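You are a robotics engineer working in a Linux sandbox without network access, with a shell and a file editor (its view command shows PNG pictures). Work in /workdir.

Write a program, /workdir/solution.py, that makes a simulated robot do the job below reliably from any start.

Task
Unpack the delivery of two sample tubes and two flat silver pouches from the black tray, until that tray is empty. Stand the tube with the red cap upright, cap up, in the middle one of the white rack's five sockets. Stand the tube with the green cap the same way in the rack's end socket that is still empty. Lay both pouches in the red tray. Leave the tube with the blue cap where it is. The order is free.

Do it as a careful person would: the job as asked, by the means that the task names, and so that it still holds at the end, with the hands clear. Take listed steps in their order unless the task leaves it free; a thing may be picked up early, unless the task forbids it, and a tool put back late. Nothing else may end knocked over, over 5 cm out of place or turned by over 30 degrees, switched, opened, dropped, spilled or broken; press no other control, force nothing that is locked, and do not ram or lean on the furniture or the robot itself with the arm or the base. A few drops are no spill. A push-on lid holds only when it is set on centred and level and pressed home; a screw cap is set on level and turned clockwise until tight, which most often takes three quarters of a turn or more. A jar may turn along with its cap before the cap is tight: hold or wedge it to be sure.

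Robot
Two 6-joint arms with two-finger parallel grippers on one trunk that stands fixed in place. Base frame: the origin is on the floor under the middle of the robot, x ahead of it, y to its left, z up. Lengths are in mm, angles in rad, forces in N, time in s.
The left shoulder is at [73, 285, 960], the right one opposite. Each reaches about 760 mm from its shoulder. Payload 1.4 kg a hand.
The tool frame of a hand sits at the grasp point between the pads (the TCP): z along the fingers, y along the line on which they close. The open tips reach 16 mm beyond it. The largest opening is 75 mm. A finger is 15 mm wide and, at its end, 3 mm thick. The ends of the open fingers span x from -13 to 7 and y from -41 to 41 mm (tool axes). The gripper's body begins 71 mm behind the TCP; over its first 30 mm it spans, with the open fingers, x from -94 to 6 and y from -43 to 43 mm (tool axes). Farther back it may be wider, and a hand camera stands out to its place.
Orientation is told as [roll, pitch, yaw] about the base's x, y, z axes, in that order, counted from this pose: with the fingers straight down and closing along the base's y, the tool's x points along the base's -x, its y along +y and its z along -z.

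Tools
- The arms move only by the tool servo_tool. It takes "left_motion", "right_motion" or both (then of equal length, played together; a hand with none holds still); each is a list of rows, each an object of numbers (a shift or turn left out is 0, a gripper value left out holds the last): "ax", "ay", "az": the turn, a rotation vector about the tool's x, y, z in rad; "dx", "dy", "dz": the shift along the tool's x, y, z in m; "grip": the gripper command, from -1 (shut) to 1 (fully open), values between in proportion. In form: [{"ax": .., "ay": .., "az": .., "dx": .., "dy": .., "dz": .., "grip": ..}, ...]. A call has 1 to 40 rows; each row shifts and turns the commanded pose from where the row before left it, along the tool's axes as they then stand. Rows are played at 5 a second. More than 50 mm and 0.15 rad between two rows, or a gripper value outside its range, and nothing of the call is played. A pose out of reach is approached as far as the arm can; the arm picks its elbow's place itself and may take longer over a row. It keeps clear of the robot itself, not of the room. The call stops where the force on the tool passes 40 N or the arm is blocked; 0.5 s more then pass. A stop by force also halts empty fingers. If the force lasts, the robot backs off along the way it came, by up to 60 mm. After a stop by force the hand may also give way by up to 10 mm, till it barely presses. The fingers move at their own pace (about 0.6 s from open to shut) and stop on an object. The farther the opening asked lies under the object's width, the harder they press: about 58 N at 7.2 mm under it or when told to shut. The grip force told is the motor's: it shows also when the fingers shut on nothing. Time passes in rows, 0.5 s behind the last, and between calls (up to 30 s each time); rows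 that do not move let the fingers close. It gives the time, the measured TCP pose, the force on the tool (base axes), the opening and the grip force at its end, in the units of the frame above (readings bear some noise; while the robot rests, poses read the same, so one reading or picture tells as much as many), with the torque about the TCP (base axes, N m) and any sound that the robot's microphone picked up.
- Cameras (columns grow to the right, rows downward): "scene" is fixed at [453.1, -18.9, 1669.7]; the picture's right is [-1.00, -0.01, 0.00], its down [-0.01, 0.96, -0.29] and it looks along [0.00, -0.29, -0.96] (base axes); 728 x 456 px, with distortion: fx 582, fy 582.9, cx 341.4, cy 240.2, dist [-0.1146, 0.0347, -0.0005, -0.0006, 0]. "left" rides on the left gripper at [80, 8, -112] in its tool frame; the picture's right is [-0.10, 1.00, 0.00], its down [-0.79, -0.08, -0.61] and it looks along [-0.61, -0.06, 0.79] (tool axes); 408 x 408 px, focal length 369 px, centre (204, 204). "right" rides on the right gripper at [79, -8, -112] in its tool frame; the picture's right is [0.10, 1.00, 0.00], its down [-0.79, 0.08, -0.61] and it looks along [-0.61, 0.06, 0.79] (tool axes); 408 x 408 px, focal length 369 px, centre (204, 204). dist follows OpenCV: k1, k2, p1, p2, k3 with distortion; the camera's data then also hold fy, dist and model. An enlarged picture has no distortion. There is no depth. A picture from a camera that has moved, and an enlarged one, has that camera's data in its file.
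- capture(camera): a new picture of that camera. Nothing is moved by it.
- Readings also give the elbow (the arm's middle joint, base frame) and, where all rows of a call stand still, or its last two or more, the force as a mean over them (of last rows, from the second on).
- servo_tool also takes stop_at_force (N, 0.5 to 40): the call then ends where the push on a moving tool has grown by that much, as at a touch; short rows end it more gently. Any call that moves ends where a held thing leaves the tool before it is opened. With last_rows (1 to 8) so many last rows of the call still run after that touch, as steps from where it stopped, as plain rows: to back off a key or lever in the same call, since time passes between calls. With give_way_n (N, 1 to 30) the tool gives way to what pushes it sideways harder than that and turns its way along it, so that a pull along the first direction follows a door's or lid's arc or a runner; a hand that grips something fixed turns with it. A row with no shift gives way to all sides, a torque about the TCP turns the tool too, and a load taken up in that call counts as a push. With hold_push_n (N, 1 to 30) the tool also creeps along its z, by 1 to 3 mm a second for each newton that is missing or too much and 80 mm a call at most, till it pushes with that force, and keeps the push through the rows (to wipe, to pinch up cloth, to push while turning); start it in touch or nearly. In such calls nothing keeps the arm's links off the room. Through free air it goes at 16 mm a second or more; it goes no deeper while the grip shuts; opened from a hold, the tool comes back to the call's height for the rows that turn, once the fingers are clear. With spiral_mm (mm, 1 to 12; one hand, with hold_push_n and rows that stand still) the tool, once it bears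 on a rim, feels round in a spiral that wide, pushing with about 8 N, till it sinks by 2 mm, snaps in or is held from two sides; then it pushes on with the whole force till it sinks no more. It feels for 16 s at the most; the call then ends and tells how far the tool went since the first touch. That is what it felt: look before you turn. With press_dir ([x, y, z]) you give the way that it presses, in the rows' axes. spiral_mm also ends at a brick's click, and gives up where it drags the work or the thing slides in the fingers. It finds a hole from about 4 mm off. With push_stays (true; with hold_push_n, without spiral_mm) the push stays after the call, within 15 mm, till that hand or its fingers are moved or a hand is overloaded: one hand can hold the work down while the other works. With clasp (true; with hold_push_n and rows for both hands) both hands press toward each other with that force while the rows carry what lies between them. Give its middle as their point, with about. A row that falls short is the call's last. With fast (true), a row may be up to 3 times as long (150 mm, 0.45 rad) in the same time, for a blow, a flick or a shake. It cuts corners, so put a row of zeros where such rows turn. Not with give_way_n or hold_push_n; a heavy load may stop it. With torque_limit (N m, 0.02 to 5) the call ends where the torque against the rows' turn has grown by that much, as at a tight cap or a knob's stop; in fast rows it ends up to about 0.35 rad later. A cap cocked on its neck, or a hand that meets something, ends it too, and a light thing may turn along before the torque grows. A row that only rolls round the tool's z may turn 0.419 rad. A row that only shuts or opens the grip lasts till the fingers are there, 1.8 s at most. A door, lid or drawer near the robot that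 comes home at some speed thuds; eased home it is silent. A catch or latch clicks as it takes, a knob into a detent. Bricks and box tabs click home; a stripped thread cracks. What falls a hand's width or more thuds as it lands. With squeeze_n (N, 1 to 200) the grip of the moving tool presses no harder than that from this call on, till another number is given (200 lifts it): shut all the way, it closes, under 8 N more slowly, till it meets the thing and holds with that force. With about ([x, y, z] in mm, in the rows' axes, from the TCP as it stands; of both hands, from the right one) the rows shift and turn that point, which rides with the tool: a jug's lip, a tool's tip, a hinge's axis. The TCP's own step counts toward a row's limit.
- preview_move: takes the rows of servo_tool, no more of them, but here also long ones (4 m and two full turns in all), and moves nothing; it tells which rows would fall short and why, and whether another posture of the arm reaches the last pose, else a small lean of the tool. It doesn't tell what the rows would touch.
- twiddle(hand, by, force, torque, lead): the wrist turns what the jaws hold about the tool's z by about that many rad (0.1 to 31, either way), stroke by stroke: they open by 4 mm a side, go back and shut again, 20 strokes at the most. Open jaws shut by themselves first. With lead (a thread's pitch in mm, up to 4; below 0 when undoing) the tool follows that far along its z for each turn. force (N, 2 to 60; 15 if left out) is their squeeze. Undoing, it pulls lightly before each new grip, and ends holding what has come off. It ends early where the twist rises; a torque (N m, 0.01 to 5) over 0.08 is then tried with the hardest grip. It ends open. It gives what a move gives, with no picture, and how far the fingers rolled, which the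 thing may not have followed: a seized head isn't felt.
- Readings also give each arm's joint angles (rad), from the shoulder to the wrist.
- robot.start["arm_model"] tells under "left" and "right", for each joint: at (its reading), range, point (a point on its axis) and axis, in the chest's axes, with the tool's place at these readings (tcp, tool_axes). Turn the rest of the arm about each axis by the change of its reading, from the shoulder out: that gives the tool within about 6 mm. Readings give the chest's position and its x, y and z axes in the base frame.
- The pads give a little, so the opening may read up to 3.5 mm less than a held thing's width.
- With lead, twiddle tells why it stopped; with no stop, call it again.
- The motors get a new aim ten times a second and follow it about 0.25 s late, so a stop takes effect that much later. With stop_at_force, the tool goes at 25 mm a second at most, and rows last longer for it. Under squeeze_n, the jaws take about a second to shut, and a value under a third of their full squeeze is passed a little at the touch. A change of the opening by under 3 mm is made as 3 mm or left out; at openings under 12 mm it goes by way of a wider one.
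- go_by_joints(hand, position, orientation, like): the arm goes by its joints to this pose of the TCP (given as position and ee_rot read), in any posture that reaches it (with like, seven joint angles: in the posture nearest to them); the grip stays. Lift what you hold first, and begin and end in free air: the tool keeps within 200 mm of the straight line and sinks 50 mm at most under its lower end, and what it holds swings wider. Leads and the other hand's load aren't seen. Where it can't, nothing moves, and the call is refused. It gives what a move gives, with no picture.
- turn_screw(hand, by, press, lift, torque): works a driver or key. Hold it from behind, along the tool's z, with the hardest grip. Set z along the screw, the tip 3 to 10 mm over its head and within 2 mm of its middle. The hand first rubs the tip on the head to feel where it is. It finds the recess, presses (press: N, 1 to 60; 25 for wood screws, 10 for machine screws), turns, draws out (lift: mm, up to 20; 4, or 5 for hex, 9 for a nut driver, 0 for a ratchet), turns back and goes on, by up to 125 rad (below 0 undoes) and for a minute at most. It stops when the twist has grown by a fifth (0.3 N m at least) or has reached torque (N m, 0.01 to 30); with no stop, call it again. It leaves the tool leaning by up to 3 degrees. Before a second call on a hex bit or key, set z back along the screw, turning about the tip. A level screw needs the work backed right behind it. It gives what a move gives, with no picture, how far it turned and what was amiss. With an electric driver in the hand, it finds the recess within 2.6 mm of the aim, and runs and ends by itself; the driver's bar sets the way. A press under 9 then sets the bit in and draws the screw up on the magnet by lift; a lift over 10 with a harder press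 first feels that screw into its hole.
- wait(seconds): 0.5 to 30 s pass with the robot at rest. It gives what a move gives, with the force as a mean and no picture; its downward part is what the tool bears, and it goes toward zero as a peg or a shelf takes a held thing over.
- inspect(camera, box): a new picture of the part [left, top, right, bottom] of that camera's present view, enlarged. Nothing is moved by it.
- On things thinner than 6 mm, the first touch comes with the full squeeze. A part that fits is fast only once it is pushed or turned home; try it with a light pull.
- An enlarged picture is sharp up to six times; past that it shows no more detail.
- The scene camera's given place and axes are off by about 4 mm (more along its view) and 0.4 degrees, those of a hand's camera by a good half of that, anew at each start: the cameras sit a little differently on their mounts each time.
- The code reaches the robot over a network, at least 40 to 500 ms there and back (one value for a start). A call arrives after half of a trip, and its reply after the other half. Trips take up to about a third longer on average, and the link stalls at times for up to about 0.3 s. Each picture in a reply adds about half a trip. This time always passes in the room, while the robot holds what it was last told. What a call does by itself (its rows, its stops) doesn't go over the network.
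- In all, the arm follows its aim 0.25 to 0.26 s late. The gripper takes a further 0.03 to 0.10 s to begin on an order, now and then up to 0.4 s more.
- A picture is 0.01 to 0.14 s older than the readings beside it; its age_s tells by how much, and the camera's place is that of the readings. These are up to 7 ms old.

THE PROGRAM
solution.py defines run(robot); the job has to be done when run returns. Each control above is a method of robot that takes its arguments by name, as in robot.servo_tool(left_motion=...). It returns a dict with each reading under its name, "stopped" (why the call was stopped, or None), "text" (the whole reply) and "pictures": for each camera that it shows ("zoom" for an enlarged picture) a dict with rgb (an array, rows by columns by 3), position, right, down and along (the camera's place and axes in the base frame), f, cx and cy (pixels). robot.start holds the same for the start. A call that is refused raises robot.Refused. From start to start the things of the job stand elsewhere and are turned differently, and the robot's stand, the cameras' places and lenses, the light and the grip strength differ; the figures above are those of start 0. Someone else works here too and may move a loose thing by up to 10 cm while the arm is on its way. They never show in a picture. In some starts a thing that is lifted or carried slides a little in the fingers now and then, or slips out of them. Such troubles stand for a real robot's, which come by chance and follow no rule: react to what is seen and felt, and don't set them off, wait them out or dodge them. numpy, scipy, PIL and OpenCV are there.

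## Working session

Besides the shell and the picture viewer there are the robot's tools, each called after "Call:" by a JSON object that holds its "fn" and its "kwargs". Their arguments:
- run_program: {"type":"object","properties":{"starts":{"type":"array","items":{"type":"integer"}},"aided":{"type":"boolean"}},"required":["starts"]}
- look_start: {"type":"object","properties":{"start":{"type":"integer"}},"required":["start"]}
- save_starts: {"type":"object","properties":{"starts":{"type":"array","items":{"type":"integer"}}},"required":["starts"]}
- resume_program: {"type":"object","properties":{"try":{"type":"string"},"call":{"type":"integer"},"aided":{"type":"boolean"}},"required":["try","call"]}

Start 0 reads:
clock: 0.0
left_position: [274.3, -10.1, 937.2]
left_ee_rot: [-0.002, -0.011, -0.002]
left_wrist_force: [0.0, 0.5, -0.4]
left_torque: [0.04, 0.01, 0.0]
left_gripper_width: 75.0
left_grasp_force: 0.1
left_joint angles: [0.88, 0.513, 0.0, 1.346, 1.274, 1.576, 0.878]
left_elbow: [154.8, 184.9, 1190.0]
right_position: [284.0, -380.3, 965.6]
right_ee_rot: [0.005, -0.002, 0.007]
right_wrist_force: [-0.3, -0.1, -0.2]
right_torque: [-0.02, 0.02, -0.01]
right_gripper_width: 75.0
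right_grasp_force: 0.0
right_joint angles: [-0.293, 0.031, 0.0, 1.85, 1.26, 1.566, -0.3]
right_elbow: [87.1, -308.0, 1224.0]
chest position: [0.0, -0.1, 960.2]
chest axes: [[1.0, 0.0, 0.0], [0.0, 1.0, 0.0], [0.0, 0.0, 1.0]]
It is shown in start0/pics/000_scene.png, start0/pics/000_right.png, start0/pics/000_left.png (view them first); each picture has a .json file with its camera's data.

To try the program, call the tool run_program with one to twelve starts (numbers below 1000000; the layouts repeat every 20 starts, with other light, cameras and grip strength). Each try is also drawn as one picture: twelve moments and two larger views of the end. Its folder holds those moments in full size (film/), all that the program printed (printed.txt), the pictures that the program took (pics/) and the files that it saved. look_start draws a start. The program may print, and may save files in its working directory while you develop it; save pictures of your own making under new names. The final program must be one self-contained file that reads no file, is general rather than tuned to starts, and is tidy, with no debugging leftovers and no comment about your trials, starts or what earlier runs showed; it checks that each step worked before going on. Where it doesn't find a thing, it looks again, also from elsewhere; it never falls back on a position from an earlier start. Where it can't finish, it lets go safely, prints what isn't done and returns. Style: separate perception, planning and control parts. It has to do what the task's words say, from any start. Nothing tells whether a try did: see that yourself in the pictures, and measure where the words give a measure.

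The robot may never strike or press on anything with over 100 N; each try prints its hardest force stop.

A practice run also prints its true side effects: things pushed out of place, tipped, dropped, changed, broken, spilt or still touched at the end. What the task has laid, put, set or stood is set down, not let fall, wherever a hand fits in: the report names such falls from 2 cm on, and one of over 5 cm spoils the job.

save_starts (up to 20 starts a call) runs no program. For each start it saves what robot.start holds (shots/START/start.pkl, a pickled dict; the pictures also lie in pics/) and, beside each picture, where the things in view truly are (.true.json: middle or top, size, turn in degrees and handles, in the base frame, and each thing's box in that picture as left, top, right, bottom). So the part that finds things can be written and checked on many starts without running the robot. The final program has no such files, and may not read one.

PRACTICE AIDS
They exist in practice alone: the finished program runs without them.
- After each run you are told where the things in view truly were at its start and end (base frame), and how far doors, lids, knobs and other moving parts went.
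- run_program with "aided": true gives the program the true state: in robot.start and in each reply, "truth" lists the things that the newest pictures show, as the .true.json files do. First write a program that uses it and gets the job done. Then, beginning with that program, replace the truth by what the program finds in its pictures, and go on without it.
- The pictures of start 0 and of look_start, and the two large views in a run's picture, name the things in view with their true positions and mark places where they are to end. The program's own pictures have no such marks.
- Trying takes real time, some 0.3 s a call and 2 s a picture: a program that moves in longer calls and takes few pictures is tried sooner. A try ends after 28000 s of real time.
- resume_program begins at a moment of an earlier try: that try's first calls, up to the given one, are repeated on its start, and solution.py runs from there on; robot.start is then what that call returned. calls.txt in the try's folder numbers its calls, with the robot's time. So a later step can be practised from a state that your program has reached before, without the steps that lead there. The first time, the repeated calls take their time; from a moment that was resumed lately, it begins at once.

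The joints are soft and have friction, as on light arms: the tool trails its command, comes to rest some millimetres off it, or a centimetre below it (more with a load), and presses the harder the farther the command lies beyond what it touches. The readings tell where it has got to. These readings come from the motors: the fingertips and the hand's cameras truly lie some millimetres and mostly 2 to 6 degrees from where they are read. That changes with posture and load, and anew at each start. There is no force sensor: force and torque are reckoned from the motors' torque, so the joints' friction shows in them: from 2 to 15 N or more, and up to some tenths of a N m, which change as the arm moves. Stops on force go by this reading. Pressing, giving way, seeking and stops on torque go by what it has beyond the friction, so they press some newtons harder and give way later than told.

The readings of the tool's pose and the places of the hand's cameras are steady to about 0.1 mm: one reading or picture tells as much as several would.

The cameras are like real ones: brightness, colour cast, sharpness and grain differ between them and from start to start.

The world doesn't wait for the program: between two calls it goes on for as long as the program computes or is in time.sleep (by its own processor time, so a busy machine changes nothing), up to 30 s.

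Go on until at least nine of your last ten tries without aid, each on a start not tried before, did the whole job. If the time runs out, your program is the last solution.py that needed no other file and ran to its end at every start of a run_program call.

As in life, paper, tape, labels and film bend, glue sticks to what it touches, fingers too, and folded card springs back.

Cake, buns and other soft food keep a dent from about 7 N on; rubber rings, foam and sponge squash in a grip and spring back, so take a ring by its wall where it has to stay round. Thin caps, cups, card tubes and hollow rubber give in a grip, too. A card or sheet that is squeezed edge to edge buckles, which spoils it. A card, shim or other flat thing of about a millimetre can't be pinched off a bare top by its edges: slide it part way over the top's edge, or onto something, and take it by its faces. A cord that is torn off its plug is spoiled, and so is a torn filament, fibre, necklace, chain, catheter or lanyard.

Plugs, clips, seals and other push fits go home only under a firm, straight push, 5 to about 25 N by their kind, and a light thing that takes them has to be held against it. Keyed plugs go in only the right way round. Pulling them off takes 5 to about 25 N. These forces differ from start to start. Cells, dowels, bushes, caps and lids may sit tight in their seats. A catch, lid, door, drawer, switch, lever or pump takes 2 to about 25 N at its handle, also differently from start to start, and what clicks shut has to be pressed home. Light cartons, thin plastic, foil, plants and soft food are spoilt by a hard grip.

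```bash
cd /workdir; ls -laR . | head -50; cat start0/pics/*.json; nproc; free -g; python3 -c "import numpy, scipy, cv2, PIL, sys; print(numpy.__version__, scipy.__version__, cv2.__version__, PIL.__version__, sys.version)"; pip list 2>/dev/null
```

```text
.:
total 16
drwxr-xr-x  4 agent agent 4096 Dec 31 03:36 .
drwxr-xr-x 22 root  root  4096 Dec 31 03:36 ..
drwxr-xr-x  2 agent agent 4096 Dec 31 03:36 pics
drwxr-xr-x  3 agent agent 4096 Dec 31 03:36 start0

./pics:
total 8
drwxr-xr-x 2 agent agent 4096 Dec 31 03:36 .
drwxr-xr-x 4 agent agent 4096 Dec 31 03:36 ..

./start0:
total 12
drwxr-xr-x 3 agent agent 4096 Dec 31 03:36 .
drwxr-xr-x 4 agent agent 4096 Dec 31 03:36 ..
drwxr-xr-x 2 agent agent 4096 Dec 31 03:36 pics

./start0/pics:
total 984
drwxr-xr-x 2 agent agent   4096 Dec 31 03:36 .
drwxr-xr-x 3 agent agent   4096 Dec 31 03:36 ..
-rw-r--r-- 1 agent agent    196 Jan  1  1970 000_left.json
-rw-r--r-- 1 agent agent 223079 Jan  1  1970 000_left.png
-rw-r--r-- 1 agent agent    197 Jan  1  1970 000_right.json
-rw-r--r-- 1 agent agent 251138 Jan  1  1970 000_right.png
-rw-r--r-- 1 agent agent    274 Jan  1  1970 000_scene.json
-rw-r--r-- 1 agent agent 506812 Jan  1  1970 000_scene.png
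{"position": [192.8, -1.9, 1048.1], "right": [0.0999, 0.995, -0.0026], "down": [0.7811, -0.0769, 0.6196], "along": [0.6164, -0.0639, -0.7848], "f": 369.0, "cx": 204.0, "cy": 204.0, "age_s": 0.034}{"position": [205.1, -389.1, 1077.5], "right": [-0.1034, 0.9946, 0.0043], "down": [0.7857, 0.0791, 0.6135], "along": [0.6098, 0.0668, -0.7897], "f": 369.0, "cx": 204.0, "cy": 204.0, "age_s": 0.026}{"position": [453.1, -18.9, 1669.7], "right": [-1.0, -0.0054, 0.0], "down": [-0.0052, 0.9558, -0.2941], "along": [0.0016, -0.2941, -0.9558], "f": 582.0, "cx": 341.4, "cy": 240.2, "fy": 582.9, "dist": [-0.1146, 0.0347, -0.0005, -0.0006, 0], "model": "radial", "age_s": 0.079}2
               total        used        free      shared  buff/cache   available
Mem:               3           0           3           0           0           3
Swap:              0           0           0
2.3.5 1.16.1 4.12.0 12.3.0 3.13.15 (main, Aug  5 2026, 12:25:43) [GCC 15.3.0]
```

View /workdir/start0/pics/000_scene.png

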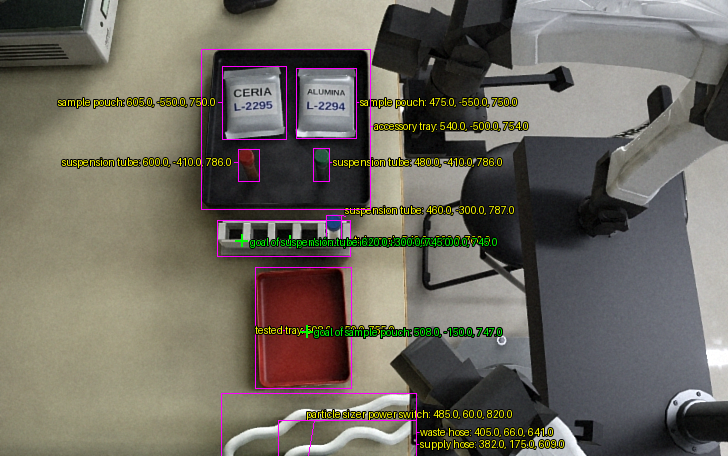

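View /workdir/start0/pics/000_right.png

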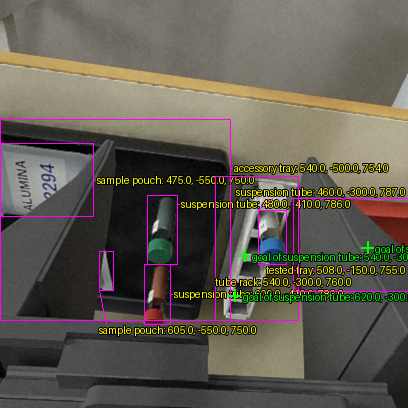

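View /workdir/start0/pics/000_left.png

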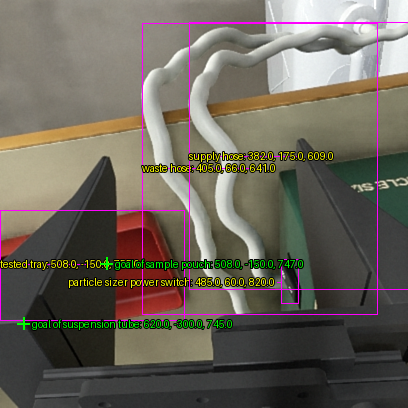

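Call:
{"fn": "save_starts", "kwargs": {"starts": [0,1,2,3,4,5,6,7,8,9,10,11,12,13,14,15,16,17,18,19]}}

```text
shots/0: start.pkl, pics/000_scene.true.json, pics/000_right.true.json, pics/000_left.true.json
shots/1: start.pkl, pics/000_scene.true.json, pics/000_right.true.json, pics/000_left.true.json
shots/2: start.pkl, pics/000_scene.true.json, pics/000_right.true.json, pics/000_left.true.json
shots/3: start.pkl, pics/000_scene.true.json, pics/000_right.true.json, pics/000_left.true.json
shots/4: start.pkl, pics/000_scene.true.json, pics/000_right.true.json, pics/000_left.true.json
shots/5: start.pkl, pics/000_scene.true.json, pics/000_right.true.json, pics/000_left.true.json
shots/6: start.pkl, pics/000_scene.true.json, pics/000_right.true.json, pics/000_left.true.json
shots/7: start.pkl, pics/000_scene.true.json, pics/000_right.true.json, pics/000_left.true.json
shots/8: start.pkl, pics/000_scene.true.json, pics/000_right.true.json, pics/000_left.true.json
shots/9: start.pkl, pics/000_scene.true.json, pics/000_right.true.json, pics/000_left.true.json
shots/10: start.pkl, pics/000_scene.true.json, pics/000_right.true.json, pics/000_left.true.json
start 11: the simulator could not run this start; take another
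shots/12: start.pkl, pics/000_scene.true.json, pics/000_right.true.json, pics/000_left.true.json
shots/13: start.pkl, pics/000_scene.true.json, pics/000_right.true.json, pics/000_left.true.json
shots/14: start.pkl, pics/000_scene.true.json, pics/000_right.true.json, pics/000_left.true.json
shots/15: start.pkl, pics/000_scene.true.json, pics/000_right.true.json, pics/000_left.true.json
shots/16: start.pkl, pics/000_scene.true.json, pics/000_right.true.json, pics/000_left.true.json
shots/17: start.pkl, pics/000_scene.true.json, pics/000_right.true.json, pics/000_left.true.json
shots/18: start.pkl, pics/000_scene.true.json, pics/000_right.true.json, pics/000_left.true.json
shots/19: start.pkl, pics/000_scene.true.json, pics/000_right.true.json, pics/000_left.true.json
```

```bash
cd /workdir; ls shots/0 shots/0/pics; cat shots/0/pics/000_scene.true.json; echo; python3 -c "
import pickle
s=pickle.load(open('shots/0/start.pkl','rb'))
for k,v in s.items():
    if k=='pictures':
        for c,p in v.items(): print(c,{a:(b.shape if hasattr(b,'shape') and a=='rgb' else b) for a,b in p.items()})
    else: print(k,repr(v))
"
python3 -c "
from PIL import Image
import os
ids=[i for i in range(20) if os.path.exists(f'shots/{i}')]
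for n in range(0,len(ids),6):
    W=Image.new('RGB',(728*2,456*3))
    for j,i in enumerate(ids[n:n+6]):
        W.paste(Image.open(f'shots/{i}/pics/000_scene.png'),((j%2)*728,(j//2)*456))
    W.save(f'/tmp/m{n//6}.png')
"
```

```text
shots/0:
pics
start.pkl

shots/0/pics:
000_left.json
000_left.png
000_left.true.json
000_right.json
000_right.png
000_right.true.json
000_scene.json
000_scene.png
000_scene.true.json
{"time_s": 0.0, "things": [{"name": "suspension tube", "centre": [600.0, -410.0, 786.0], "size": [22.0, 22.0, 85.0], "yaw": 0.0, "tilt": 0, "foot_top_z": [744.0, 829.0], "box": [238, 149, 259, 181]}, {"name": "tube rack third socket", "top": [540.0, -300.0, 745.0], "size": [28.0, 28.0], "yaw": 0.0}, {"name": "suspension tube", "centre": [480.0, -410.0, 786.0], "size": [22.0, 22.0, 85.0], "yaw": 0.0, "tilt": 0, "foot_top_z": [744.0, 829.0], "box": [313, 148, 329, 181]}, {"name": "tube rack fifth socket", "top": [620.0, -300.0, 745.0], "size": [28.0, 28.0], "yaw": 0.0}, {"name": "sample pouch", "centre": [475.0, -550.0, 750.0], "corners": [[525.0, -481.0, 753.0], [426.0, -481.0, 754.0], [425.0, -619.0, 754.0], [524.0, -619.0, 753.0]], "top_z": 756.0, "box": [296, 68, 356, 138]}, {"name": "tested tray", "centre": [508.0, -150.0, 755.0], "size": [180.0, 140.0, 30.0], "yaw": 94.0, "tilt": 0, "foot_top_z": [740.0, 770.0], "box": [255, 267, 351, 388]}, {"name": "sample pouch", "centre": [605.0, -550.0, 750.0], "corners": [[647.0, -476.0, 753.0], [549.0, -487.0, 754.0], [563.0, -624.0, 754.0], [661.0, -614.0, 753.0]], "top_z": 756.0, "box": [222, 66, 286, 139]}, {"name": "particle sizer power switch", "centre": [485.0, 60.0, 820.0], "handles": [[485.0, 54.0, 807.0]], "moves": "turns", "axis": [-1.0, 0.0, 0.0], "pivot": [485.0, 60.0, 820.0], "now": 7.0, "shut_open": [-7.0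, 7.0], "box": [306, 467, 323, 474]}, {"name": "suspension tube", "centre": [460.0, -300.0, 787.0], "size": [22.0, 22.0, 85.0], "yaw": 0.0, "tilt": 0, "foot_top_z": [745.0, 830.0], "box": [326, 215, 341, 240]}, {"name": "waste hose", "centre": [405.0, 66.0, 641.0], "corners": [[390.0, 289.0, 423.0], [316.0, 33.0, 586.0], [326.0, -45.0, 710.0], [614.0, 45.0, 785.0]], "top_z": 785.0, "box": [221, 393, 416, 472]}, {"name": "tube rack", "centre": [540.0, -300.0, 760.0], "size": [214.0, 60.0, 40.0], "yaw": 0.0, "tilt": 0, "foot_top_z": [740.0, 780.0], "box": [217, 220, 350, 256]}, {"name": "accessory tray", "centre": [540.0, -500.0, 754.0], "size": [280.0, 300.0, 28.0], "yaw": 0.0, "tilt": 0, "foot_top_z": [740.0, 768.0], "box": [201, 49, 370, 209]}, {"name": "supply hose", "centre": [382.0, 175.0, 609.0], "corners": [[401.0, 485.0, 423.0], [400.0, 485.0, 404.0], [333.0, -4.0, 736.0], [526.0, 45.0, 785.0]], "top_z": 785.0, "box": [278, 420, 416, 472]}]}
stopped None
text 'clock: 0.0\nleft_position: [274.3, -10.1, 937.2]\nleft_ee_rot: [-0.002, -0.011, -0.002]\nleft_wrist_force: [0.0, 0.5, -0.4]\nleft_torque: [0.04, 0.01, 0.0]\nleft_gripper_width: 75.0\nleft_grasp_force: 0.1\nleft_joint angles: [0.88, 0.513, 0.0, 1.346, 1.274, 1.576, 0.878]\nleft_elbow: [154.8, 184.9, 1190.0]\nright_position: [284.0, -380.3, 965.6]\nright_ee_rot: [0.005, -0.002, 0.007]\nright_wrist_force: [-0.3, -0.1, -0.2]\nright_torque: [-0.02, 0.02, -0.01]\nright_gripper_width: 75.0\nright_grasp_force: 0.0\nright_joint angles: [-0.293, 0.031, 0.0, 1.85, 1.26, 1.566, -0.3]\nright_elbow: [87.1, -308.0, 1224.0]\nchest position: [0.0, -0.1, 960.2]\nchest axes: [[1.0, 0.0, 0.0], [0.0, 1.0, 0.0], [0.0, 0.0, 1.0]]'
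clock 0.0
left_position [274.3, -10.1, 937.2]
left_ee_rot [-0.002, -0.011, -0.002]
left_wrist_force [0.0, 0.5, -0.4]
left_torque [0.04, 0.01, 0.0]
left_gripper_width 75.0
left_grasp_force 0.1
left_joint angles [0.88, 0.513, 0.0, 1.346, 1.274, 1.576, 0.878]
left_elbow [154.8, 184.9, 1190.0]
right_position [284.0, -380.3, 965.6]
right_ee_rot [0.005, -0.002, 0.007]
right_wrist_force [-0.3, -0.1, -0.2]
right_torque [-0.02, 0.02, -0.01]
right_gripper_width 75.0
right_grasp_force 0.0
right_joint angles [-0.293, 0.031, 0.0, 1.85, 1.26, 1.566, -0.3]
right_elbow [87.1, -308.0, 1224.0]
chest position [0.0, -0.1, 960.2]
chest axes [[1.0, 0.0, 0.0], [0.0, 1.0, 0.0], [0.0, 0.0, 1.0]]
scene {'position': array([ 453.1,  -18.9, 1669.7]), 'right': array([-1.    , -0.0054,  0.    ]), 'down': array([-0.0052,  0.9558, -0.2941]), 'along': array([ 0.0016, -0.2941, -0.9558]), 'f': 582.0, 'cx': 341.4, 'cy': 240.2, 'fy': 582.9, 'dist': array([-0.1146,  0.0347, -0.0005, -0.0006,  0.    ]), 'model': 'radial', 'age_s': 0.079, 'rgb': (456, 728, 3)}
right {'position': array([ 205.1, -389.1, 1077.5]), 'right': array([-0.1034,  0.9946,  0.0043]), 'down': array([0.7857, 0.0791, 0.6135]), 'along': array([ 0.6098,  0.0668, -0.7897]), 'f': 369.0, 'cx': 204.0, 'cy': 204.0, 'age_s': 0.026, 'rgb': (408, 408, 3)}
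left {'position': array([ 192.8,   -1.9, 1048.1]), 'right': array([ 0.0999,  0.995 , -0.0026]), 'down': array([ 0.7811, -0.0769,  0.6196]), 'along': array([ 0.6164, -0.0639, -0.7848]), 'f': 369.0, 'cx': 204.0, 'cy': 204.0, 'age_s': 0.034, 'rgb': (408, 408, 3)}
arm_model {'left': {'at': [0.87912, 0.51348, 0.0, 1.3453, 1.27479, 1.57673, 0.87773], 'range': [[-2.58309, 3.01942], [-1.53589, 2.05949], [0.0, 0.0], [0.03491, 3.05433], [-1.53589, 1.53589], [0.03491, 3.10669], [-2.05949, 2.05949]], 'point': [[60.0, 300.0, -40.9], [72.7, 284.6, 0.0], [72.7, 284.6, 0.0], [155.4, 184.7, 230.0], [316.2, -9.3, 217.9], [341.7, -40.2, 144.2], [316.9, -9.8, 108.6]], 'axis': [[0.0, 0.0, -1.0], [0.7701, 0.6379, 0.0], [0.0, 0.0, 0.0], [0.7701, 0.6379, 0.0], [0.7701, 0.6379, 0.0], [0.6378, -0.7701, 0.008], [-0.0096, 0.0023, 1.0]], 'slides': [False, False, False, False, False, False, False], 'tcp': [274.2, -10.1, -22.8], 'tool_axes': [[-1.0, 0.0013, -0.0096], [0.0013, 1.0, -0.0023], [0.0096, -0.0023, -1.0]]}, 'right': {'at': [-0.29287, 0.03107, 0.0, 1.85092, 1.25978, 1.56521, -0.3002], 'range': [[-2.58309, 3.01942], [-1.53589, 2.05949], [0.0, 0.0], [0.03491, 3.05433], [-1.53589, 1.53589], [0.03491, 3.10669], [-2.05949, 2.05949]], 'point': [[60.0, -300.0, -40.9], [79.2, -305.7, 0.0], [79.2, -305.7, 0.0], [87.0, -308.1, 263.9], [327.9, -380.7, 246.0], [365.7, -392.2, 172.0], [327.9, -380.6, 136.7]], 'axis': [[0.0, 0.0, 1.0], [0.2886, 0.9574, 0.0], [0.0, 0.0, 0.0], [0.2886, 0.9574, 0.0], [0.2886, 0.9574, 0.0], [-0.9574, 0.2886, 0.0002], [0.0015, 0.0054, -1.0]], 'slides': [False, False, False, False, False, False, False], 'tcp': [284.1, -380.2, 5.6], 'tool_axes': [[-1.0, -0.0073, -0.0015], [-0.0073, 1.0, 0.0054], [0.0015, 0.0054, -1.0]]}}
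```

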